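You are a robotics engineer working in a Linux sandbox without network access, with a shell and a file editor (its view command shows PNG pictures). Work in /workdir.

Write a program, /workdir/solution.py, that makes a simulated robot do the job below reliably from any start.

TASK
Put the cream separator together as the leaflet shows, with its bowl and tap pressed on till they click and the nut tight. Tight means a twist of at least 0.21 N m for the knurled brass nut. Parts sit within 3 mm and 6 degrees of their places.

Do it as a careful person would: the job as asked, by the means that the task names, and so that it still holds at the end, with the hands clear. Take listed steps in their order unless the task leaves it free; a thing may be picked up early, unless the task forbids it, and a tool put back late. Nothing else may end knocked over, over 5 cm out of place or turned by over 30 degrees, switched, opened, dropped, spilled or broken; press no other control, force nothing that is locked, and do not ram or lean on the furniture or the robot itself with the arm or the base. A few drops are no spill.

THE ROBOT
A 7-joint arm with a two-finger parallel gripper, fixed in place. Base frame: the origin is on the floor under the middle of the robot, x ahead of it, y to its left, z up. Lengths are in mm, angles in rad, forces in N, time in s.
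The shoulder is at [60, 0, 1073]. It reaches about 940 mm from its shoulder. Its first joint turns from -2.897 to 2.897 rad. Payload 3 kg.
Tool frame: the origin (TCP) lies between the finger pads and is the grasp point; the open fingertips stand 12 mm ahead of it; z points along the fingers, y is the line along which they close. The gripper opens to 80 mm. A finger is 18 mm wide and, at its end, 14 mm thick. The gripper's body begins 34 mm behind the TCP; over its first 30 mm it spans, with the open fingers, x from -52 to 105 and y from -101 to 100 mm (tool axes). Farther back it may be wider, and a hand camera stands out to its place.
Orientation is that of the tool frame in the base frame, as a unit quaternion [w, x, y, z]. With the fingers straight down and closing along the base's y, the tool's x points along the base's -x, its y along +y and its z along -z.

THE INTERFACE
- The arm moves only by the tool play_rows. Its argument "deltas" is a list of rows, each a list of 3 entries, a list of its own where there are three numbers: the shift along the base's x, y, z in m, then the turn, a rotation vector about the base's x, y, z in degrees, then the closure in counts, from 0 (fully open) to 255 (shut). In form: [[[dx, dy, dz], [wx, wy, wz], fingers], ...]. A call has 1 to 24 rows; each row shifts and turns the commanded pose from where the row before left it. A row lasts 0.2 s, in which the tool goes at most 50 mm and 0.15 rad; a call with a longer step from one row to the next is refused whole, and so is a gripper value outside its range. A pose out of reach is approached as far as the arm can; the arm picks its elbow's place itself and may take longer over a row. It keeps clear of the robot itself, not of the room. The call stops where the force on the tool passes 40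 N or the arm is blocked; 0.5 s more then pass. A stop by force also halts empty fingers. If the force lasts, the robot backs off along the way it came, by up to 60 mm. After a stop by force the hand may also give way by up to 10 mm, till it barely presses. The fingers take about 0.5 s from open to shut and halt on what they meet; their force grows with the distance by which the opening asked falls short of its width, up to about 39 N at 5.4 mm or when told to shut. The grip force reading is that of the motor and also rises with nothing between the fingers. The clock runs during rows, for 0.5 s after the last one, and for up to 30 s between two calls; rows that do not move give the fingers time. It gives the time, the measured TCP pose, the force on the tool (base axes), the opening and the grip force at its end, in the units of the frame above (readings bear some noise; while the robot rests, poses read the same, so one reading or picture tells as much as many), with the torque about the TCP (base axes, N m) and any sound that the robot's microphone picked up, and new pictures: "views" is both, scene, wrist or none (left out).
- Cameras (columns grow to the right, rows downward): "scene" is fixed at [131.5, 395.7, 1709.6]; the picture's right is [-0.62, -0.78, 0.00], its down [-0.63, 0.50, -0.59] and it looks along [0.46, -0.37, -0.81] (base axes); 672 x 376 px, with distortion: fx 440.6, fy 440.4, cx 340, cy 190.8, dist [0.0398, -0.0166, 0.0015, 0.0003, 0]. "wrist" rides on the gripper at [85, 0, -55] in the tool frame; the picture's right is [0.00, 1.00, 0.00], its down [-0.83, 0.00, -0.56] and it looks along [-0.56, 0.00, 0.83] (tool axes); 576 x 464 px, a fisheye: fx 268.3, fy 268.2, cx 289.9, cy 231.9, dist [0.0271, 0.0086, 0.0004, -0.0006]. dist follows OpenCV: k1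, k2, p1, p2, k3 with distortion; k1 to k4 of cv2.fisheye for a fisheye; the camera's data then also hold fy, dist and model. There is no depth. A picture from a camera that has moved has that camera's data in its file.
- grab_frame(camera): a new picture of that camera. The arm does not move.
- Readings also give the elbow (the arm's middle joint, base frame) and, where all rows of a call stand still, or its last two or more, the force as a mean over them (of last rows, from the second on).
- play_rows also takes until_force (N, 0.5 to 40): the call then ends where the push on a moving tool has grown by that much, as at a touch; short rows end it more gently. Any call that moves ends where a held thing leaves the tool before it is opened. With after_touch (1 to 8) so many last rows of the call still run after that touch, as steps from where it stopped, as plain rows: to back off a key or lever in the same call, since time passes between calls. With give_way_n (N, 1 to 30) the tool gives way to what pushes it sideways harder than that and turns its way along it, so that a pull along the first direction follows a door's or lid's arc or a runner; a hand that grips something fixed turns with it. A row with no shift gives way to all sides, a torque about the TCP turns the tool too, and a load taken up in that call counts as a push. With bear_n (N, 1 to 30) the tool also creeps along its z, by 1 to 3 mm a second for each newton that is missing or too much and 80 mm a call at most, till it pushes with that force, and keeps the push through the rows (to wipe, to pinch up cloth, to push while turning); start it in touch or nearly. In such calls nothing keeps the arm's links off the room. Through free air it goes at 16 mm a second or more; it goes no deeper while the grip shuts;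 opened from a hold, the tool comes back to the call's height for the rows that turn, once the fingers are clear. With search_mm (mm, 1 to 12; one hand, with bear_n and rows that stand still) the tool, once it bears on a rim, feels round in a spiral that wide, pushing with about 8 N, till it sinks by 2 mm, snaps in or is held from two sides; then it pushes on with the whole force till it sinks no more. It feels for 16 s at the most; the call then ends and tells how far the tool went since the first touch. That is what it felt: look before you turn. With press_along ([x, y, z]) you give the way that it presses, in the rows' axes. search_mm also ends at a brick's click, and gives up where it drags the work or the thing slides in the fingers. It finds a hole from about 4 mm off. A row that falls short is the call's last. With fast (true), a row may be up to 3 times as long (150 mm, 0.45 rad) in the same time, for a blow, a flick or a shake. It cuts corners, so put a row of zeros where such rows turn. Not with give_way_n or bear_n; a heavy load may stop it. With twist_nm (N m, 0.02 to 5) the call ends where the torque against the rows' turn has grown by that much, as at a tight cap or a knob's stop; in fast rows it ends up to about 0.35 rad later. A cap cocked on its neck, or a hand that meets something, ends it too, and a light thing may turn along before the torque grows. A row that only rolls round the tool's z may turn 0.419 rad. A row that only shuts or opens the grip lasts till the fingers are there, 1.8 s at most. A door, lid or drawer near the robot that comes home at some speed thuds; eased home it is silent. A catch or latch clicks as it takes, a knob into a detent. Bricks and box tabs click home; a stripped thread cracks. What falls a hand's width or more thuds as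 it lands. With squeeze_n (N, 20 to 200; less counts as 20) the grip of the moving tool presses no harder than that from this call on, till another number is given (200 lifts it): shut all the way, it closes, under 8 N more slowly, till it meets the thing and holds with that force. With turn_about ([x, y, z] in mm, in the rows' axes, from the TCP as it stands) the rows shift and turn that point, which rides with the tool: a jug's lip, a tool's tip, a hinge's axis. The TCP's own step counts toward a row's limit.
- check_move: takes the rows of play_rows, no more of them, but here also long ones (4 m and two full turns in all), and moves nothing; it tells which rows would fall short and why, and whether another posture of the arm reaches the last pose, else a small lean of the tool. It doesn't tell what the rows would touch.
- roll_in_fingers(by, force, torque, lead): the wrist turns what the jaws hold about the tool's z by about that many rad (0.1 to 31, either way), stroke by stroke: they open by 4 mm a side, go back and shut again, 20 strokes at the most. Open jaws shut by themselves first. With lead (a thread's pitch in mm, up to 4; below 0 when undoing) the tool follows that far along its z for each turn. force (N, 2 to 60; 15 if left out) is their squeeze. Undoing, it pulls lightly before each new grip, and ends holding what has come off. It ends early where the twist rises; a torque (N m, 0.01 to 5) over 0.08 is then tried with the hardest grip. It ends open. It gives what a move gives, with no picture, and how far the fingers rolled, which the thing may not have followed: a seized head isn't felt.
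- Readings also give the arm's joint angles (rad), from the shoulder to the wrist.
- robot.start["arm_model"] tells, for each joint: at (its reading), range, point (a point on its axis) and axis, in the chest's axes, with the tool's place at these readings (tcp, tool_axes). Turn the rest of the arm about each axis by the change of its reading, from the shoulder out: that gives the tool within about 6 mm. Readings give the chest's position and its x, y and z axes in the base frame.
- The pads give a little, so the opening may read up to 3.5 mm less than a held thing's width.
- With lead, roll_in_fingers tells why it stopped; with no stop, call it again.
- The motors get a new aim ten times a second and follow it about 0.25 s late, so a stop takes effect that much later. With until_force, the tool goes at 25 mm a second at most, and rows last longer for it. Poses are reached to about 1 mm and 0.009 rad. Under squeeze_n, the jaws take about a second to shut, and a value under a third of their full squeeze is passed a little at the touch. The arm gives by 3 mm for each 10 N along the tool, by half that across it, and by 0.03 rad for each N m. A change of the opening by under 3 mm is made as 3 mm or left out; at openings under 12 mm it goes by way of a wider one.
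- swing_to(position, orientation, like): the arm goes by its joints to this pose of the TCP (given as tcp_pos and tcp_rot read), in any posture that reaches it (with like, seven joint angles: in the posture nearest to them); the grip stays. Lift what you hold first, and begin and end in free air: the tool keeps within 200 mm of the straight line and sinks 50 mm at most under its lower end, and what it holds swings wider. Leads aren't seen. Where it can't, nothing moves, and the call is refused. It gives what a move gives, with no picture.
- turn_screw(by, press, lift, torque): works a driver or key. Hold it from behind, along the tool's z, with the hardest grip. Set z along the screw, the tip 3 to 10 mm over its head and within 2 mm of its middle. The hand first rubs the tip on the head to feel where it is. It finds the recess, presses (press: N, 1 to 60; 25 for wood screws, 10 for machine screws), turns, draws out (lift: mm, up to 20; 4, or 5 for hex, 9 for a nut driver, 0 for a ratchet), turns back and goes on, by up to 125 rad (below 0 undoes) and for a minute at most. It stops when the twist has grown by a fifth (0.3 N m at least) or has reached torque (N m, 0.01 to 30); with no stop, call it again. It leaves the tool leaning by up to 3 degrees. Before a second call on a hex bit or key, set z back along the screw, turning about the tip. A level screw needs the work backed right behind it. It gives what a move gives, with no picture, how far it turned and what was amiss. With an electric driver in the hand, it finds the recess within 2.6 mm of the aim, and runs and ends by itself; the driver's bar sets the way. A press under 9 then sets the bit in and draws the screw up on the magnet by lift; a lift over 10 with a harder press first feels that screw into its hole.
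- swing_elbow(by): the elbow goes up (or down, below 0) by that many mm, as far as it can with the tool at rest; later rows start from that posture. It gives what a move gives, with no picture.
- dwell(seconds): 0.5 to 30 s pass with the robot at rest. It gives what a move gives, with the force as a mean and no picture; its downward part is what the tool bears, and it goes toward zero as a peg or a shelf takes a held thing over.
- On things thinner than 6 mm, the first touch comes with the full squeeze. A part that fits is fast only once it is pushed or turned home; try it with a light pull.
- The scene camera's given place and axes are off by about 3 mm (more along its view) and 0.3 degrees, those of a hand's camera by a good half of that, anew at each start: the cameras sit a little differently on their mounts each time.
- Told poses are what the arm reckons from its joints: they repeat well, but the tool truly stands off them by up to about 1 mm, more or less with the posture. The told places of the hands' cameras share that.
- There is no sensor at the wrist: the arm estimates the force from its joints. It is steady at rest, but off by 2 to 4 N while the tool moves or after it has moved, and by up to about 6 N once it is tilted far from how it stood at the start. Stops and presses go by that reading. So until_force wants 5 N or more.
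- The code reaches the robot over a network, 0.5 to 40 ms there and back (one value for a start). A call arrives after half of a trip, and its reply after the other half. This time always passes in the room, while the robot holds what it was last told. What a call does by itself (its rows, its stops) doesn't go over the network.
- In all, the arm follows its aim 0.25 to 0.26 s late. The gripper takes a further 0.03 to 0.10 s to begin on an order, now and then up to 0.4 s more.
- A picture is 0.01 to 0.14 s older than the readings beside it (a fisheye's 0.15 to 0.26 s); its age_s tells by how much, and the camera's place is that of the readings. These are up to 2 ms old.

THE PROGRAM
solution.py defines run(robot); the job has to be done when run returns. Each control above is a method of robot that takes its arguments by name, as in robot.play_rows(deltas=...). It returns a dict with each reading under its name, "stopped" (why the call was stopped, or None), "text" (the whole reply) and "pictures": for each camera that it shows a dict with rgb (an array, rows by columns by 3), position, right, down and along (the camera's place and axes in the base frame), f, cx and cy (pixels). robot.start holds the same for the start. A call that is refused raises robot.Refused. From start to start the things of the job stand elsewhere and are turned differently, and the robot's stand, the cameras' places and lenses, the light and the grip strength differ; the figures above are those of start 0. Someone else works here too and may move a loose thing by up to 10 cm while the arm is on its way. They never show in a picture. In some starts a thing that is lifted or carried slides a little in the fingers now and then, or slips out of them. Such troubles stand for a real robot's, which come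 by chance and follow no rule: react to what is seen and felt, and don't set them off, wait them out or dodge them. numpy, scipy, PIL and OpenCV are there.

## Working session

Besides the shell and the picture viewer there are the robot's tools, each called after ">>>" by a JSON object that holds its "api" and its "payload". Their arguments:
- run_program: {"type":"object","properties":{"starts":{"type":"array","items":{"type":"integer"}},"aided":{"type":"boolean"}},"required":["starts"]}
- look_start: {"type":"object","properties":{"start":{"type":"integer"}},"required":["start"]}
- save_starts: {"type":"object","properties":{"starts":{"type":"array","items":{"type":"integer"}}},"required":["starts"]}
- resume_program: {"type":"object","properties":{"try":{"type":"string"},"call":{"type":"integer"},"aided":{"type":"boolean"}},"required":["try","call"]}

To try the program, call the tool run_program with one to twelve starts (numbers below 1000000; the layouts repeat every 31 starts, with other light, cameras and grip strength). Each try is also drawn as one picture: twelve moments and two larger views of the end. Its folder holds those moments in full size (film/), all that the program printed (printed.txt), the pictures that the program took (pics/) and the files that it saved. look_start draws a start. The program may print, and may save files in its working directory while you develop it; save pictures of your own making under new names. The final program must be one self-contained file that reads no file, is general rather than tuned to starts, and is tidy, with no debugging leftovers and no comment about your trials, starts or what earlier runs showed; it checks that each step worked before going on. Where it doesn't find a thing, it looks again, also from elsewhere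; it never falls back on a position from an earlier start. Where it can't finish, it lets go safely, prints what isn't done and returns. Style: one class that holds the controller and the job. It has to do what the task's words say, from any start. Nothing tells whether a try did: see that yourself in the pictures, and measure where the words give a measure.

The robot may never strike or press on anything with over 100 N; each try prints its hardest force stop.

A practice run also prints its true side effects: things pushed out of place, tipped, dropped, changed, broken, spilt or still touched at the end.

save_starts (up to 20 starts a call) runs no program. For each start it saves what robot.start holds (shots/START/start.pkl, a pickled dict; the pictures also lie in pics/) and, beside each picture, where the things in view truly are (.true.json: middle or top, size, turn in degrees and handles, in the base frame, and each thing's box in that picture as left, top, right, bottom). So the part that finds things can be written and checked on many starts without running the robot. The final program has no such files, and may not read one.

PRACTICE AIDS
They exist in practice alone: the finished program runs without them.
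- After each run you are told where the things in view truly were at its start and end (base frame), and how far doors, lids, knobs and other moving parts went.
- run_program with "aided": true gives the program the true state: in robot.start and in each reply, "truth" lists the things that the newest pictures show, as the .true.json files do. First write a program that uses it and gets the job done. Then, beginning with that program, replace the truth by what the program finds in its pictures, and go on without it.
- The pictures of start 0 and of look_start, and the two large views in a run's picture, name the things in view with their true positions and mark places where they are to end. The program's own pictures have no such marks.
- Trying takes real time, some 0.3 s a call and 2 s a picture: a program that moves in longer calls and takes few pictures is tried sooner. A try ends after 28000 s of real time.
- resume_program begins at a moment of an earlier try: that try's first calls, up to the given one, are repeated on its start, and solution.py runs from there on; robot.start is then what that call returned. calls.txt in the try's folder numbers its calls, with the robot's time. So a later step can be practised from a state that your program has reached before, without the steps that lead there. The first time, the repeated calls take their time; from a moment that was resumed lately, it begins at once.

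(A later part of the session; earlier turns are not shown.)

View /workdir/runs/017_start16/film.png

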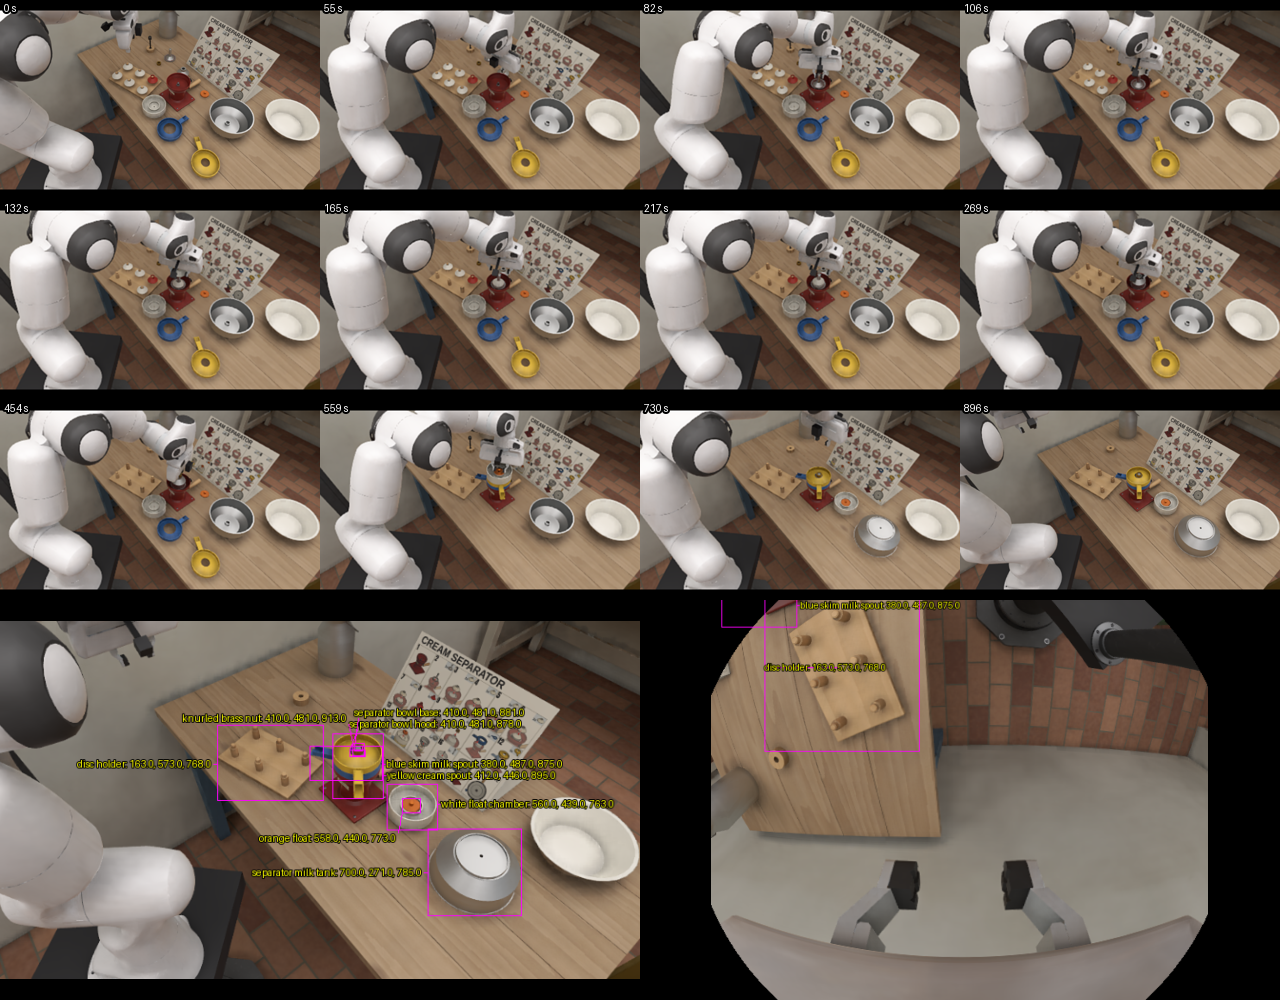

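```bash
cd /workdir && wc -l src/*.py && cat src/a_head.py src/b_shapes.py
```

```text
   64 src/a_head.py
  122 src/b_shapes.py
  298 src/c_vision.py
  175 src/d_arm.py
  448 src/e_job.py
   61 src/z_log.py
 1168 total
"""Puts the cream separator together.

The hand camera is calibrated on the stand, and all parts are found by matching their
known shapes to the pictures. Each part is then looked at from close by, picked up with
a grasp that keeps the whole arm clear, measured in the fingers, set down by touch and
checked in a picture. Lengths are in mm and forces in N; tool angles are in degrees.
"""
import re
from types import SimpleNamespace

import cv2
import numpy as np
from scipy.spatial.transform import Rotation

TABLE = 740.0
UP = np.array([0.0, 0.0, 1.0])
STRETCHED = 0.6                      # the elbow's angle (rad) at which the reach ends
SWIVELS = (0, -0.5, 0.5, -1.0, 1.0)  # angles (rad) of the third joint that are tried
BLOCKED = 1000                       # from this cost on a pose isn't clear


# ---------------------------------------------------------------- geometry

def unit(v):
    return v / (np.linalg.norm(v, axis=-1, keepdims=True) + 1e-12)


def heading(degrees):
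    a = np.radians(degrees)
    return np.stack([np.cos(a), np.sin(a), 0 * a], -1)


def wrap(degrees):
    return (degrees + 180) % 360 - 180


def frame(position, yaw=0.0):
    """The 4 x 4 pose of something that stands upright."""
    pose = np.eye(4)
    pose[:3, :3] = Rotation.from_euler("z", yaw, degrees=True).as_matrix()
    pose[:3, 3] = position
    return pose


def placed(pose, points):
    return points @ pose[:3, :3].T + pose[:3, 3]


def raised(pose, height):
    return frame(height * UP) @ pose


def yaw_of(pose):
    return np.degrees(np.arctan2(pose[1, 0], pose[0, 0]))


def tilt_of(pose):
    return np.degrees(np.arccos(np.clip(pose[2, 2], -1, 1)))


def circle(r, z, count):
    return r * heading(np.arange(count) * 360 / count) + z * UP


# ---------------------------------------------------------------- shapes

# Hues as log(R/G) and log(G/B), less those of the table's wood, and how far they may be off.
HUES = {
    "wood": (0.0, 0.0, 0.09), "plain": (-0.14, -0.15, 0.1), "red": (0.75, 0.0, 0.35),
    "blue": (-0.62, -0.6, 0.35), "yellow": (0.02, 0.75, 0.35), "orange": (0.38, 0.4, 0.22),
    "brass": (0.07, 0.4, 0.25), "black": (-0.08, -0.1, 0.2),
}


def shape(hue, body, rings, patches, sides=(), lines=(), spots=(), stands_at=0.0, sunk=-1.0):
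    """A solid of revolution about z, with (r, z) counted from the middle of its foot.

    body is its section, rings are the circles that show as edges, patches the circles
    that show its hue and sides the stretches of the section that give an outline.
    lines and spots are the straight edges and coloured points of what isn't round.
    A part waits stands_at above the table, hidden in a holder up to sunk.
    """
    section = np.zeros((640, 320), np.uint8)
    if body:
        cv2.fillPoly(section, [np.round(2 * np.array(body)).astype(np.int32)], 1)
    return SimpleNamespace(
        hue=hue, body=body, section=section, rings=rings, sides=sides, lines=np.array(lines, float),
        spots=np.vstack([circle(r, z, 6) for r, z in patches] + list(spots)), stands_at=stands_at, sunk=sunk,
        radius=max((r for r, _ in body), default=0), height=max((z for _, z in body), default=0))


def outline(*corners):
    return [(corners[i - 1], corners[i]) for i in range(len(corners))]


def spout_shape(hue, hole, length):
    return shape(
        hue, [(hole, 22), (56, 8), (56, 0), (60, 6), (60, 26), (57, 26), (57, 11), (hole, 24.5)],
        [(60, 25.7), (57, 25.6), (hole + 0.5, 24.3)], [(48, 15), (hole + 6, 22)],
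        lines=[[(66, y, 20), (length - 4, y, 20)] for y in (-10.5, 10.5)],
        spots=[(x, y, 15) for x in (80, 95, 110) for y in (-7, 7)])


SHAPES = {
    "leaflet": shape(
        "plain", [], [], [], lines=outline((0, -207, 2), (0, 207, 2), (138, 207, 270), (138, -207, 270)),
        spots=[(138 * t, y, 270 * t) for t in (0.03, 0.3, 0.6, 0.97) for y in np.linspace(-200, 200, 7)]),
    "can": shape(
        "plain", [(0, 0), (62, 0), (62, 150), (40, 185), (45, 215), (0, 215)], [(62, 0), (45, 215)],
        [(45, 170), (20, 215)], sides=[[(62, 10), (62, 140)], [(60, 153), (42, 182)]]),
    "stand": shape(
        "red", [(0, 0), (44, 0), (32, 60), (50, 96), (60, 127), (57, 127), (49.5, 99.5), (0, 99.5)],
        [(60, 127), (57.1, 127.2), (49.3, 99.2)], [(58.5, 127), (35, 99.5), (38, 70), (55, 6)],
        lines=outline((65, 75, 4), (-65, 75, 4), (-65, -75, 4), (65, -75, 4))
        + [[(100, y, 23), (165, y, 23)] for y in (-11, 11)]),
    "base": shape(
        "plain", [(0, 0), (37, 0), (37, 6), (30, 7), (11, 24.5), (7.5, 25), (7.5, 72.5), (6.3, 74), (0, 74)],
        [(37, 0), (37, 5.8), (31, 6.75), (28.75, 6.75), (11, 24.5), (7.6, 24.3), (7.5, 72.5), (6.3, 74)],
        [(35, 6), (26, 11), (16, 20), (3, 74)], sides=[[(7.5, 28), (7.5, 70)]]),
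    "white disc": shape(
        "plain", [(0, 0), (29, 0), (29, 2), (11.5, 21), (0, 21)],
        [(29, 0), (29, 2.3), (11.5, 21), (8.3, 21)], [(26, 5), (20, 12), (14, 18)],
        sides=[[(27, 4.2), (13, 19.4)]], stands_at=29),
    "red disc": shape(
        "red", [(0, 0), (29, 0), (29, 2), (11.5, 20), (11.5, 30), (0, 30)],
        [(29, 0), (29, 2.3), (11.5, 20), (11.5, 30), (8.3, 30)], [(26, 5), (20, 12), (14, 18)],
        sides=[[(27, 4.2), (13, 19.4)]], stands_at=29),
    "hood": shape(
        "plain", [(0, 0), (35, 0), (35, 26.6), (15.5, 46), (15.5, 58), (0, 58)],
        [(35, 0), (35, 26.6), (15.5, 46), (15.5, 58), (8, 58)], [(30, 31), (21, 40), (12, 58)],
        sides=[[(35, 2), (35, 25)], [(15.5, 48), (15.5, 56)]]),
    "nut": shape(
        "brass", [(0, 0), (14, 0), (14, 12), (0, 12)],
        [(14, 0), (14, 12), (7.8, 12)], [(11, 12)], sides=[[(14, 2), (14, 10)]]),
    "blue spout": spout_shape("blue", 29, 117),
    "yellow spout": spout_shape("yellow", 18, 130),
    "chamber": shape(
        "plain", [(0, 0), (56, 0), (60, 6), (60, 46), (57, 46), (57, 22), (29, 22), (29, 32.4), (26, 32.4), (26, 22), (0, 22)],
        [(60, 46), (57, 46), (29, 32.4), (26, 32.4)], [(58.5, 46), (43, 22), (15, 22)]),
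    "float": shape(
        "orange", [(0, 0), (24, 0), (24, 7.2), (6, 9.5), (6, 21), (0, 22)],
        [(24.3, 3), (23.75, 7.25), (6, 9.5), (6, 19.75)], [(20, 8), (11, 9)]),
    "tank": shape(
        "plain", [(0, 0), (58, 0), (60, 8), (92, 37), (98, 91), (94, 91), (88.4, 38), (58, 9.8), (10.5, 9.8), (10.5, 25.7), (0, 25.7)],
        [(100, 91), (94, 91), (88.4, 37.7), (58.2, 9.8), (8.4, 25.7)], [(96, 91), (73, 25), (35, 11)]),
    "tap": shape(
        "black", [(0, 0), (6.8, 0), (6.8, 21), (3.5, 22), (3.5, 89), (11, 90), (11, 105), (8, 108), (0, 108)],
        [(6.8, 1), (10.8, 90), (10.8, 104.7), (8, 107.7)], [(4, 108), (8, 96), (0, 70), (0, 45)],
        sides=[[(6.8, 3), (6.8, 20)], [(3.5, 26), (3.5, 84)], [(10.8, 91), (10.8, 103)]], sunk=22),
}


def step(kind, seat, entry, tip, opening, width, rests=None, on=None, turn=None, wall=0.0, roll=0.0, slant=0, squeeze=200):
    """One step of the leaflet; heights are those of the part's foot above the table.

    The part is lined up at entry with the one that it goes on (else with the stand), is
    lowered till it rests and ends at seat, turned by turn from the crank if that matters.
    The fingertips take it tip above its foot, pitched by up to slant: across its middle, where
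    it is width wide, or by its wall at that radius, rolled to the wall's slope.
    """
    form = SHAPES[kind]
    return SimpleNamespace(
        kind=kind, form=form, seat=seat, entry=entry, rests=rests or seat, on=on, turn=turn,
        tip=tip, opening=opening, width=width, wall=wall, roll=roll, slant=slant, squeeze=squeeze,
        rise=form.height - tip + 35, pose=None, holder=[], seated=False)


def leaflet_steps():
    disc = dict(entry=186, rests=144, tip=-6, opening=74, width=57.5, on="base", squeeze=20)
    return [
        step("base", seat=104, entry=126, rests=105, tip=48, opening=40, width=15.5, slant=36),
        *(step("white disc", seat=110.2 + 3.9 * i, **disc) for i in range(5)),
        step("red disc", seat=129.8, **disc),
        step("hood", seat=109, entry=186, tip=47.5, opening=50, width=29, on="base", slant=36),
        step("nut", seat=166.4, entry=186, rests=175.3, tip=1.5, opening=46, width=26, on="base", slant=36),
        step("blue spout", seat=122, entry=140, tip=20, opening=9, width=2, turn=125, wall=59),
        step("yellow spout", seat=142, entry=168, tip=18, opening=9, width=2, turn=-125, wall=59),
        step("chamber", seat=162, entry=188, tip=23.4, opening=66, width=57.5),
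        step("float", seat=184, entry=204, tip=11, opening=32, width=11, on="chamber", slant=36),
        step("tank", seat=202, entry=220, tip=60.5, opening=30, width=3, wall=93.5, roll=6),
        step("tap", seat=211.8, entry=236, rests=213, tip=86, opening=44, width=21, on="tank", slant=36),
    ]


# Places to survey the table from: degrees round from the stand, mm short of it, and the hand's turn.
LOOKOUTS = [(32, 120, 0), (-30, 100, 0), (0, 150, 0), (0, 0, 180), (25, 0, 150), (-25, 0, -100), (50, 100, 30)]
```

```bash
cd /workdir && cat src/c_vision.py
```

```text
# ---------------------------------------------------------------- pictures

def project(view, points):
    offsets = (points - view.position).astype(np.float32)
    x, y, z = (view.axes.astype(np.float32) @ offsets.reshape(-1, 3).T).reshape(3, *offsets.shape[:-1])
    k = view.dist
    if view.fisheye:
        r = np.sqrt(x * x + y * y) + 1e-6
        angle = np.arctan2(r, z)
        s = angle * angle
        scale = angle * (1 + s * (k[0] + s * (k[1] + s * (k[2] + s * k[3])))) / r
        u, v = x * scale, y * scale
    else:
        x, y = (np.clip(c / np.maximum(z, 1), -1.2, 1.2) for c in (x, y))
        s = x * x + y * y
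        scale = 1 + s * (k[0] + s * (k[1] + s * k[4]))
        u = x * scale + 2 * k[2] * x * y + k[3] * (s + 2 * x * x)
        v = y * scale + k[2] * (s + 2 * y * y) + 2 * k[3] * x * y
    return np.stack([u * view.fx + view.cx, v * view.fy + view.cy], -1)


def sample(image, pixels, method=cv2.INTER_LINEAR):
    flat = pixels.reshape(-1, 2).astype(np.float32)
    padded = np.pad(flat, ((0, 1024 - len(flat) % 1024), (0, 0))).reshape(-1, 1024, 2)
    values = cv2.remap(image, padded, None, method).reshape(-1, *image.shape[2:])
    return values[:len(flat)].reshape(pixels.shape[:-1] + image.shape[2:])


def make_view(picture):
    """A picture with its camera, its colour gradients and its hues."""
    rgb = picture["rgb"].astype(np.float32)
    smooth = cv2.GaussianBlur(rgb, (0, 0), 0.7)
    level = cv2.GaussianBlur(rgb.mean(2), (0, 0), 6)[..., None] + 15
    gx, gy = (cv2.Sobel(smooth, cv2.CV_32F, *d, ksize=1) / (2 * level) for d in ((1, 0), (0, 1)))
    xx, yy, xy = (gx * gx).sum(2), (gy * gy).sum(2), (gx * gy).sum(2)
    log = np.log(smooth + 8)
    return SimpleNamespace(
        position=np.array(picture["position"], float),
        axes=np.array([picture["right"], picture["down"], picture["along"]], float),
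        fx=float(picture["f"]), fy=float(picture["fy"]), cx=float(picture["cx"]), cy=float(picture["cy"]),
        dist=[float(k) for k in picture["dist"]], fisheye=picture["model"] == "fisheye", gx=gx, gy=gy,
        grain=np.dstack([xx - yy, 2 * xy]) / (xx + yy + 0.045 ** 2)[..., None],
        colour=np.dstack([log[..., 0] - log[..., 1], log[..., 1] - log[..., 2], log[..., 1]]),
        clear=np.ones(rgb.shape[:2], np.float32), wood=None)


def remount(view, change):
    """Shifts (mm) and turns (rad) a view's camera along and about its own axes."""
    view.position = view.position + change[:3] @ view.axes
    view.axes = Rotation.from_rotvec(change[3:]).as_matrix().T @ view.axes


def mask_hand(view, tool, opening):
    """Marks the pixels that the hand or the lens's rim takes up."""
    rows, columns = np.indices(view.clear.shape)
    view.clear[np.hypot(columns - view.cx, rows - view.cy) > 1.12 * view.fx] = 0
    edge = project(view, placed(tool, np.array([(23, y, -33) for y in np.linspace(-130, 130, 27)])))
    outlines = [np.vstack([edge, [(edge[-1, 0], 999), (edge[0, 0], 999)]])]
    for side in (-1, 1):
        for low, high in (((13, 0, 14), (-10, 0, 16)), ((-10, 4, 17), (-36, 6, 30))):
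            corners = [(x, side * (opening / 2 + y), z) for z, *ys in (low, high) for y in ys for x in (-10.5, 10.5)]
            outlines.append(cv2.convexHull(project(view, placed(tool, np.array(corners))).astype(np.float32)))
    for outline in outlines:
        cv2.fillPoly(view.clear, [outline.round().astype(np.int32)], 0)


def wood_colour(view, around):
    """The table's colour: the commonest one near a place on it."""
    points = np.concatenate([circle(r, 0, 90) for r in range(90, 260, 8)]) + (*around[:2], TABLE)
    pixels = project(view, points)
    colours = sample(view.colour, pixels)[sample(view.clear, pixels) > 0.99]
    wood = np.median(colours, 0)
    for _ in range(4):
        wood = np.median(colours[np.argsort(np.abs(colours - wood) @ (1, 1, 0.15))[:len(colours) // 2]], 0)
    return wood


def likeness(view, hue, points):
    """How well the picture has that hue at these points (0 to 1), and whether it shows them."""
    pixels = project(view, points)
    colour = sample(view.colour, pixels) - view.wood
    a, b, tolerance = HUES[hue]
    like = np.clip(2 - 2 * np.hypot(colour[..., 0] - a, colour[..., 1] - b) / tolerance * 0.75, 0, 1)
    dark = np.clip((-0.45 - colour[..., 2]) / 0.3, 0, 1)
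    if hue == "black":
        like = like * dark
    shown = sample(view.clear, pixels) > 0.99
    return like * shown, shown


def in_sight(form, points, eye):
    """Which points of a shape its own body doesn't hide from the eye (all in its frame)."""
    way = points[:, None] + unit(eye - points)[:, None] * np.arange(3, 2.2 * form.radius + form.height + 4, 1.5)[:, None]
    r = np.minimum(2 * np.hypot(way[..., 0], way[..., 1]) + 1.5, 319).astype(int)
    z = np.minimum(2 * way[..., 2] + 1.5, 639).astype(int)
    return ~((z > 1) & (form.section[np.maximum(z, 0), r] > 0)).any(1)


def edge_points(form, pose, eye, spacing=3.0, above=-1.0):
    """Points on the edges that a shape shows to the eye, and the edges' directions there."""
    eye = placed(np.linalg.inv(pose), eye)
    points, tangents = [], []
    for r, z in form.rings:
        points.append(circle(r, z, int(np.clip(2 * np.pi * r / spacing, 48 / spacing, 192 / spacing))))
        tangents.append(np.cross(UP, points[-1]) / r)
    lines = list(form.lines)
    for (r0, z0), (r1, z1) in form.sides:
        cosine = (r0 + (r1 - r0) / (z1 - z0) * (eye[2] - z0)) / (np.hypot(*eye[:2]) + 1e-9)
        if abs(cosine) < 0.9:
            for sign in (-1, 1):
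                out = heading(np.degrees(np.arctan2(eye[1], eye[0]) + sign * np.arccos(cosine)))
                lines.append((r0 * out + z0 * UP, r1 * out + z1 * UP))
    for a, b in lines:
        points.append(np.linspace(a, b, int(np.clip(np.linalg.norm(b - a) / spacing, 2, 72 / spacing))))
        tangents.append(np.tile(unit(b - a), (len(points[-1]), 1)))
    points, tangents = np.concatenate(points), np.concatenate(tangents)
    keep = in_sight(form, points, eye) & (points[:, 2] >= above)
    return placed(pose, points[keep]), tangents[keep] @ pose[:3, :3].T


def edge_normals(view, points, tangents):
    pixels = project(view, points)
    along = unit(project(view, points + 0.1 * tangents) - pixels)
    return pixels, np.stack([along[..., 1], -along[..., 0]], -1)


def agreement(view, pixels, normals):
    """Near 1 where the picture has an edge with that normal, near 0 on plain ground."""
    grain = sample(view.grain, pixels)
    nx, ny = normals[..., 0], normals[..., 1]
    return grain[..., 0] * (nx * nx - ny * ny) + grain[..., 1] * 2 * nx * ny


def edge_match(view, form, pose, shifts, spacing, above):
    points, tangents = edge_points(form, pose, view.position, spacing, above)
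    pixels, normals = project(view, points + shifts[:, None]), edge_normals(view, points, tangents)[1]
    shown = sample(view.clear, pixels) > 0.99
    return (agreement(view, pixels, normals) * shown).sum(1) / np.maximum(shown.sum(1), 0.6 * len(points) + 1)


def hue_match(view, form, pose, shifts):
    like, shown = likeness(view, form.hue, placed(pose, form.spots) + shifts[:, None])
    return like.sum(1) / np.maximum(shown.sum(1), 0.6 * len(form.spots))


def rating(views, form, pose, shifts=np.zeros((1, 3)), spacing=3.0, above=-1.0):
    """How well the best two views show the shape (0 to 1), for each shift of its pose.

    Hues count only in views that know the wood's; close to the hand its shadow spoils them.
    """
    ratings = [np.maximum(edge_match(view, form, pose, shifts, spacing, above), 0)
               * (1 if view.wood is None else np.minimum(0.1 + 1.5 * hue_match(view, form, pose, shifts), 1))
               for view in views]
    return np.sort(ratings, 0)[-2:].mean(0)


def best_turn(views, form, position, yaws=range(0, 360, 3)):
    return max((frame(position, yaw) for yaw in yaws), key=lambda pose: rating(views, form, pose, spacing=6)[0])


def search(views, form, tiles, count):
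    """The likeliest places of a shape in 90 mm squares round these poses, as (rating, pose)."""
    cells, within = (np.stack(np.meshgrid(steps, steps, [0]), -1).reshape(-1, 3)
                     for steps in (np.arange(-40.5, 45, 9), np.array([-3.0, 0, 3])))
    found = []
    for pose in tiles:
        hues = np.sort([hue_match(view, form, pose, cells @ pose[:3, :3].T) for view in views], 0)[-2:].mean(0)
        shifts = (cells[hues > 0.3][:, None] + within).reshape(-1, 3) @ pose[:3, :3].T
        if len(shifts):
            ratings = rating(views, form, pose, shifts, 8, form.sunk)
            for _ in range(2):
                shift = shifts[ratings.argmax()]
                found.append((ratings.max(), frame(shift) @ pose))
                ratings[np.linalg.norm(shifts - shift, axis=1) < 25] = 0
    return distinct(found, 20)[:count]


def distinct(found, apart):
    """The (rating, pose) pairs, best first, without those that lie close to a better one."""
    kept = []
    for entry in sorted(found, key=lambda entry: -entry[0]):
        if all(np.linalg.norm((entry[1] - other[1])[:2, 3]) > apart for other in kept):
            kept.append(entry)
    return kept


def fit(views, form, pose, spread, basis=None, above=-1.0, mount_spread=(0,) * 6):
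    """Fits a shape to the edges in the views.

    spread says how far the pose may be off along (mm) and about (degrees) the axes of
    basis. With mount_spread the camera's seat is fitted too, and the views are corrected.
    Returns the rating, the pose and the camera's correction.
    """
    basis = frame(pose[:3, 3]) if basis is None else basis
    axes, pivot = basis[:3, :3], basis[:3, 3]
    spread = np.r_[spread, mount_spread] * np.tile([1, 1, 1] + [np.pi / 180] * 3, 2)
    random, moved = np.random.default_rng(0), np.zeros(12)
    for reach in (30, 8, 2, 1.5, 1.5):
        offsets = np.linspace(-reach, reach, 121 if reach > 2 else 17)
        slopes, profiles = [], []
        for view in views:
            points, tangents = edge_points(form, pose, view.position, above=above)
            pixels, normals = edge_normals(view, points, tangents)
            across = pixels[:, None] + offsets[:, None] * normals[:, None]
            shown = sample(view.clear, across) > 0.99
            pull = np.stack([((project(view, points + 0.1 * e) - pixels) * normals).sum(1) for e in np.eye(3)], 1) / 0.1
            slopes.append(np.hstack([pull @ axes, np.cross(points - pivot, pull) @ axes, -pull @ view.axes.T,
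                                     -np.cross(points - view.position, pull) @ view.axes.T]) * spread)
            if reach > 2:
                profiles.append(agreement(view, across, normals[:, None]) * shown)
            else:
                gx, gy = (sample(g, across, cv2.INTER_CUBIC) for g in (view.gx, view.gy))
                strength = np.linalg.norm(gx * normals[:, None, :1] + gy * normals[:, None, 1:], axis=2)
                profiles.append(strength * shown.all(1, keepdims=True))
        slopes, profiles = np.concatenate(slopes), np.concatenate(profiles)
        if len(slopes) < 12:
            break
        step = (best_draw(slopes, profiles, reach, moved, random) if reach > 2
                else least_squares_step(slopes, profiles, offsets, moved))
        moved += step
        step = step * spread
        change = np.eye(4)
        change[:3, :3] = Rotation.from_rotvec(axes @ step[3:6]).as_matrix()
        change[:3, 3] = pivot + axes @ step[:3] - change[:3, :3] @ pivot
        pose, pivot = change @ pose, pivot + axes @ step[:3]
        for view in views:
            remount(view, step[6:])
    return rating(views, form, pose, above=above)[0], pose, (moved * spread)[6:]


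def best_draw(slopes, profiles, reach, moved, random):
    """The step that brings most edge points onto edges, from ever narrower random draws."""
    skip = len(slopes) // 300 + 1
    slopes, profiles = slopes[::skip], np.pad(profiles[::skip], ((0, 0), (1, 1)))
    width = 1.0 if reach > 10 else 0.3
    draws = np.vstack([np.zeros(12), width * random.standard_normal((2500, 12))])
    for _ in range(5):
        index = np.clip(draws @ slopes.T * (60 / reach) + 61.5, 0, 122).astype(int)
        score = profiles[np.arange(len(slopes)), index].mean(1) - 0.002 * ((draws + moved) ** 2).sum(1)
        best = draws[np.argsort(-score)[:25]]
        width *= 0.5
        draws = np.vstack([best, np.repeat(best, 30, 0) + width * random.standard_normal((750, 12))])
    return best[0]


def least_squares_step(slopes, profiles, offsets, moved):
    """The step that puts the edge points on the nearest peaks of contrast."""
    rows = np.arange(len(profiles))
    before, here, after = profiles[:, :-2], profiles[:, 1:-1], profiles[:, 2:]
    peaks = (here > before) & (here >= after) & (here > 0.02)
    i = (peaks * here * np.exp(-0.5 * (offsets[1:-1] / 1.5) ** 2)).argmax(1)
    a, b, c = before[rows, i], here[rows, i], after[rows, i]
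    gaps = offsets[i + 1] + (offsets[1] - offsets[0]) * 0.5 * (a - c) / np.minimum(a - 2 * b + c, -1e-9)
    trust, step = peaks[rows, i] * np.minimum(b / 0.12, 1), np.zeros(12)
    gaps = np.where(trust > 0, gaps, 0)
    for _ in range(5):
        weighted = slopes.T * (trust / (1 + ((gaps - slopes @ step) / 0.5) ** 2))
        step = np.linalg.solve(weighted @ slopes + np.eye(12), weighted @ gaps - moved)
    return step


def red_column(view):
    """Where a red thing of the stand's height and width is on the table, and how well it matches."""
    hue = view.colour[..., 0] - np.median(view.colour[..., 0])
    red = np.clip((hue - 0.27) / 0.25, 0, 1) * (np.abs(view.colour[..., 1] - np.median(view.colour[..., 1])) < 0.3)
    ground = np.stack(np.meshgrid(np.arange(0, 900, 4.0), np.arange(-800, 800, 4.0), [TABLE]), -1)[:, :, 0]
    spread, match = np.hypot(*np.meshgrid(*[np.arange(-80, 81, 4)] * 2)), 0
    for radius, height in ((65, 6), (40, 70), (60, 127)):
        disc = (spread < radius) / (spread < radius).sum()
        match += cv2.filter2D(sample(red.astype(np.float32), project(view, ground + height * UP)), -1, disc) / 3
    match *= np.linalg.norm(ground[..., :2], axis=2) < 860
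    return match.max(), ground.reshape(-1, 3)[match.argmax()]


def refit(views, form, pose, play=3.0):
    """The rating and pose of a part that stands upright near this pose."""
    turns = len(form.lines) > 0
    return fit(views, form, pose, (play, play, 0, 0, 0, play * turns), above=form.sunk)[:2]


def look_for(views, form, stand, count):
    """The likeliest poses of a part anywhere on the table, as (rating, pose)."""
    tiles = [stand @ frame((ahead, left, form.stands_at)) for ahead in range(-230, 300, 90) for left in range(-630, 631, 90)]
    found = search(views, form, tiles, count)
    return [refit(views, form, best_turn(views, form, pose[:3, 3]) if len(form.lines) else pose) for _, pose in found]


def find_leaflet(views, stand):
    shifts = np.array([stand[:3, :3] @ (ahead, left, 0) for ahead in range(-70, 71, 5) for left in range(-180, 181, 6)])
    poses = [stand @ frame((200, 0, 0), yaw) for yaw in range(-16, 17, 2)]
    ratings = np.array([rating(views, SHAPES["leaflet"], pose, shifts, 6) for pose in poses])
    i, j = np.unravel_index(ratings.argmax(), ratings.shape)
    return frame(shifts[j]) @ poses[i]


def wood_at(views, points):
    """Whether some view shows bare wood at these points of the table."""
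    return np.max([likeness(view, "wood", points)[0] for view in views], 0) > 0.5
```

```bash
cd /workdir && cat src/d_arm.py
```

```text
# ---------------------------------------------------------------- arm and room

def tool_pose(position, yaw, pitch=0.0, roll=0.0):
    """Fingers down, closing across the heading yaw; pitch tips them forward and roll to the left."""
    pose = frame(position, yaw)
    pose[:3, :3] = pose[:3, :3] @ Rotation.from_euler("xy", [roll, -pitch], degrees=True).as_matrix() * [-1, 1, -1]
    return pose


def make_arm(start):
    model, chest = start["arm_model"], np.array(start["chest position"])
    tool = frame(chest + model["tcp"])
    tool[:3, :3] = Rotation.from_matrix(np.transpose(model["tool_axes"])).as_matrix()
    return SimpleNamespace(rest=np.array(model["at"]), limits=np.array(model["range"]), tool=tool,
                           points=chest + model["point"], axes=unit(np.array(model["axis"])))


def forward(arm, joints):
    """The tool's poses and the joints' points and axes, for rows of joint angles."""
    chain = np.tile(np.eye(4), (len(joints), 1, 1))
    link, points, axes = chain.copy(), [], []
    for point, axis, angles in zip(arm.points, arm.axes, (joints - arm.rest).T):
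        points.append(chain[:, :3, :3] @ point + chain[:, :3, 3])
        axes.append(chain[:, :3, :3] @ axis)
        link[:, :3, :3] = Rotation.from_rotvec(angles[:, None] * axis).as_matrix()
        link[:, :3, 3] = point - link[:, :3, :3] @ point
        chain = chain @ link
    return chain @ arm.tool, np.stack(points, 1), np.stack(axes, 1)


def postures(arm, poses, swivels, seed=None):
    """Joint angles for these tool poses with the third joint at swivels, and the room (rad) left to their limits."""
    out = poses[:, :3, 3] - arm.points[0]
    bearings, yaws = np.arctan2(out[:, 1], out[:, 0]), np.arctan2(-poses[:, 1, 0], -poses[:, 0, 0])
    joints = np.tile([0, 0.4, 0, 1.9, 0, 0.9, 0] if seed is None else seed, (len(poses), 1))
    joints[:, 2] = swivels
    if seed is None:
        middle = arm.limits[6].mean()
        joints[:, 0] = bearings - 0.7 * swivels
        joints[:, 6] = middle + np.radians(wrap(np.degrees(bearings - yaws - middle)))
    for _ in range(20):
        tools, points, axes = forward(arm, joints)
        errors = np.hstack([(poses - tools)[:, :3, 3] / 500,
                            np.cross(tools[:, :3, :3], poses[:, :3, :3], axis=1).sum(2) / 2])
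        slopes = np.concatenate([np.cross(axes, tools[:, None, :3, 3] - points) / 500, axes], 2)
        slopes[:, 2] = 0
        steps = slopes @ np.linalg.solve(slopes.transpose(0, 2, 1) @ slopes + 1e-3 * np.eye(6), errors[..., None])
        joints += np.clip(steps[..., 0], -0.3, 0.3)
        joints[:, 3] = np.maximum(joints[:, 3], STRETCHED)
    room = np.minimum(joints - arm.limits[:, 0], arm.limits[:, 1] - joints).min(1)
    return joints, np.where(np.abs(errors).max(1) < 2e-3, np.minimum(room, joints[:, 3] - STRETCHED), -1)


def hand_balls():
    """Balls (x, y, z, radius) round the gripper's body and the camera, in the tool frame."""
    return np.array(
        [(0, y, -56, 24) for y in np.linspace(-80, 80, 9)] + [(0, y, -75, 32) for y in np.linspace(-72, 72, 7)]
        + [(-33, 0, -55, 23), (-33, 0, -78, 23), (95, 0, -66, 26), (55, 0, -85, 22), (0, 0, -125, 46)]
        + [(x, -56, -130, 30) for x in (-12, 12)], float)


def finger_balls(opening):
    return np.array([(x, side * (opening / 2 + y), z, r) for side in (-1, 1)
                     for x, y, z, r in ((-3, 7, 5, 7.5), (3, 7, 5, 7.5), (0, 9, -10, 10), (0, 14, -25, 13))])


def part_balls(form, pose):
    """Balls round a part."""
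    r = min(form.radius, form.height / 2, 15)
    points = [circle(form.radius - r, z, int(form.radius / 5)) for z in np.linspace(r, form.height - r, 3)]
    points = placed(pose, np.vstack(points + [form.spots[np.abs(form.spots[:, 0]) > form.radius]]))
    return np.c_[points, np.full(len(points), r)]


def block(pose, low, high, corner=0.0):
    """An obstacle: a box between two corners in the frame pose, with its upright edges rounded."""
    low, high = np.array(low, float), np.array(high, float)
    return SimpleNamespace(inverse=np.linalg.inv(pose @ frame((low + high) / 2)), half=(high - low) / 2, corner=corner)


def post(pose, radius, height):
    return block(pose, (-radius, -radius, 0), (radius, radius, height), radius)


def part_blocks(form, pose):
    blocks = [post(pose, form.radius, form.height)]
    if len(form.lines):
        blocks.append(block(pose, (0, -12, 0), (form.lines[..., 0].max() + 4, 12, form.height)))
    return blocks


def distances(points, blocks):
    """How far each point lies outside the nearest block."""
    nearest = np.full(points.shape[:-1], 500.0)
    for one in blocks:
        x, y, z = np.moveaxis(np.abs(placed(one.inverse, points)) - one.half + (one.corner, one.corner, 0), -1, 0)
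        flat = np.hypot(np.maximum(x, 0), np.maximum(y, 0)) + np.minimum(np.maximum(x, y), 0) - one.corner
        solid = np.hypot(np.maximum(flat, 0), np.maximum(z, 0)) + np.minimum(np.maximum(flat, z), 0)
        nearest = np.minimum(nearest, solid)
    return nearest


def clearances(arm, joints, blocks, tips):
    """For rows of joint angles, the gap that is left beyond a safety margin.

    tips are further balls in the tool frame, which may come close to the table.
    """
    tools, points, axes = forward(arm, joints)
    links = np.array([(260, 0, 60), (320, 0, 60), (384, 0, 60), (60, 85, 40), (120, 85, 40), (180, 85, 40),
                      (0, 85, 55), (0, 0, 58)])
    body = hand_balls() + (0, 0, 0, 6)
    carried = np.vstack([body, tips])
    centres = np.concatenate([
        points[:, 4:5] - links[:, :1] * axes[:, 4:5] + links[:, 1:2] * axes[:, 5:6], points[:, 6:],
        carried[:, :3] @ tools[:, :3, :3].transpose(0, 2, 1) + tools[:, None, :3, 3]], 1)
    radii = np.r_[links[:, 2] + 12, 62, carried[:, 3]]
    over_table = (centres[..., 2] - TABLE - radii)[:, :len(radii) - len(tips)]
    return np.minimum((distances(centres, blocks) - radii).min(1), over_table.min(1))


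def best_postures(arm, poses, blocks, tips, rise=0.0):
    """The best joint angles for each tool pose, and their cost; the tool can also rise from there."""
    swivels = np.repeat(SWIVELS, len(poses))
    poses = np.tile(poses, (len(SWIVELS), 1, 1))
    joints, room = postures(arm, poses, swivels)
    room = np.minimum(room, postures(arm, raised(poses, rise), swivels)[1])
    gaps = np.full(len(poses), -99.0)
    if (room > 0.05).any():
        gaps[room > 0.05] = clearances(arm, joints[room > 0.05], blocks, tips)
    costs = (8 * np.abs(swivels) + 40 * np.maximum(0.4 - room, 0) + np.maximum(20 - gaps, 0) ** 2 / 15
             + np.where(gaps < 0, BLOCKED - 20 * gaps, 0)).reshape(len(SWIVELS), -1)
    best, index = costs.argmin(0), np.arange(costs.shape[1])
    return joints.reshape(len(SWIVELS), -1, 7)[best, index], costs[best, index]


def overhead(arm, pose, joints, height):
    """Joint angles that hold the tool over its pose at that height, drawn in as far as the reach needs."""
    inward = -unit((pose[:3, 3] - arm.points[0]) * (1, 1, 0))
    poses = np.array([frame(inward * pull) @ raised(pose, height - pose[2, 3]) for pull in range(0, 300, 20)])
    options, room = postures(arm, poses, joints[2], joints)
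    return options[np.argmax(np.minimum(room, 0.1) + np.minimum(options[:, 3], STRETCHED + 0.25))]


def route(arm, start, end, blocks, tips):
    """The lowest clear way from one posture to another, as the two postures between which the arm swings."""
    def spare(a, b, count, margin):
        return clearances(arm, np.linspace(a, b, count), blocks, tips).min() - margin

    if spare(start, end, 60, 50) >= 0:
        return start, end
    poses, options = forward(arm, np.array([start, end]))[0], []
    near = [min(15, spare(joints, joints, 1, 1)) for joints in (start, end)]
    for height in np.arange(min(poses[:, 2, 3].max(), 1290), 1300, 30):
        first, last = (overhead(arm, pose, joints, height) for pose, joints in zip(poses, (start, end)))
        gap = min(spare(start, first, 12, near[0]), spare(first, last, 50, 30), spare(last, end, 12, near[1]))
        options.append((gap, first, last))
        if gap >= 0:
            break
    return max(options, key=lambda option: option[0])[1:]


def grasps(part):
    """Tool poses that take a part, and how awkward each one is."""
    poses, costs = [], []
    for yaw in range(0, 360, 15):
        for pitch in range(-part.slant, part.slant + 1, 12):
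            for side in (-1, 1) if part.wall else (0,):
                slant, out, spout = np.radians(abs(pitch)), heading(yaw - 90.0 * side), part.pose[:3, 0]
                if part.turn is not None and (out @ spout > 0.75 or heading(float(yaw)) @ spout > 0.35):
                    continue
                height = part.tip + 12 * np.cos(slant) + 10 * np.sin(slant)
                poses.append(tool_pose(part.pose[:3, 3] + part.wall * out + height * UP, yaw, pitch, side * part.roll))
                far_wall = part.kind == "tank" and out @ part.pose[:3, 3] > 0
                costs.append(abs(pitch) + 20 * (pitch != 0 and part.kind == "nut") + 50 * far_wall)
    return np.array(poses), np.array(costs, float)
```

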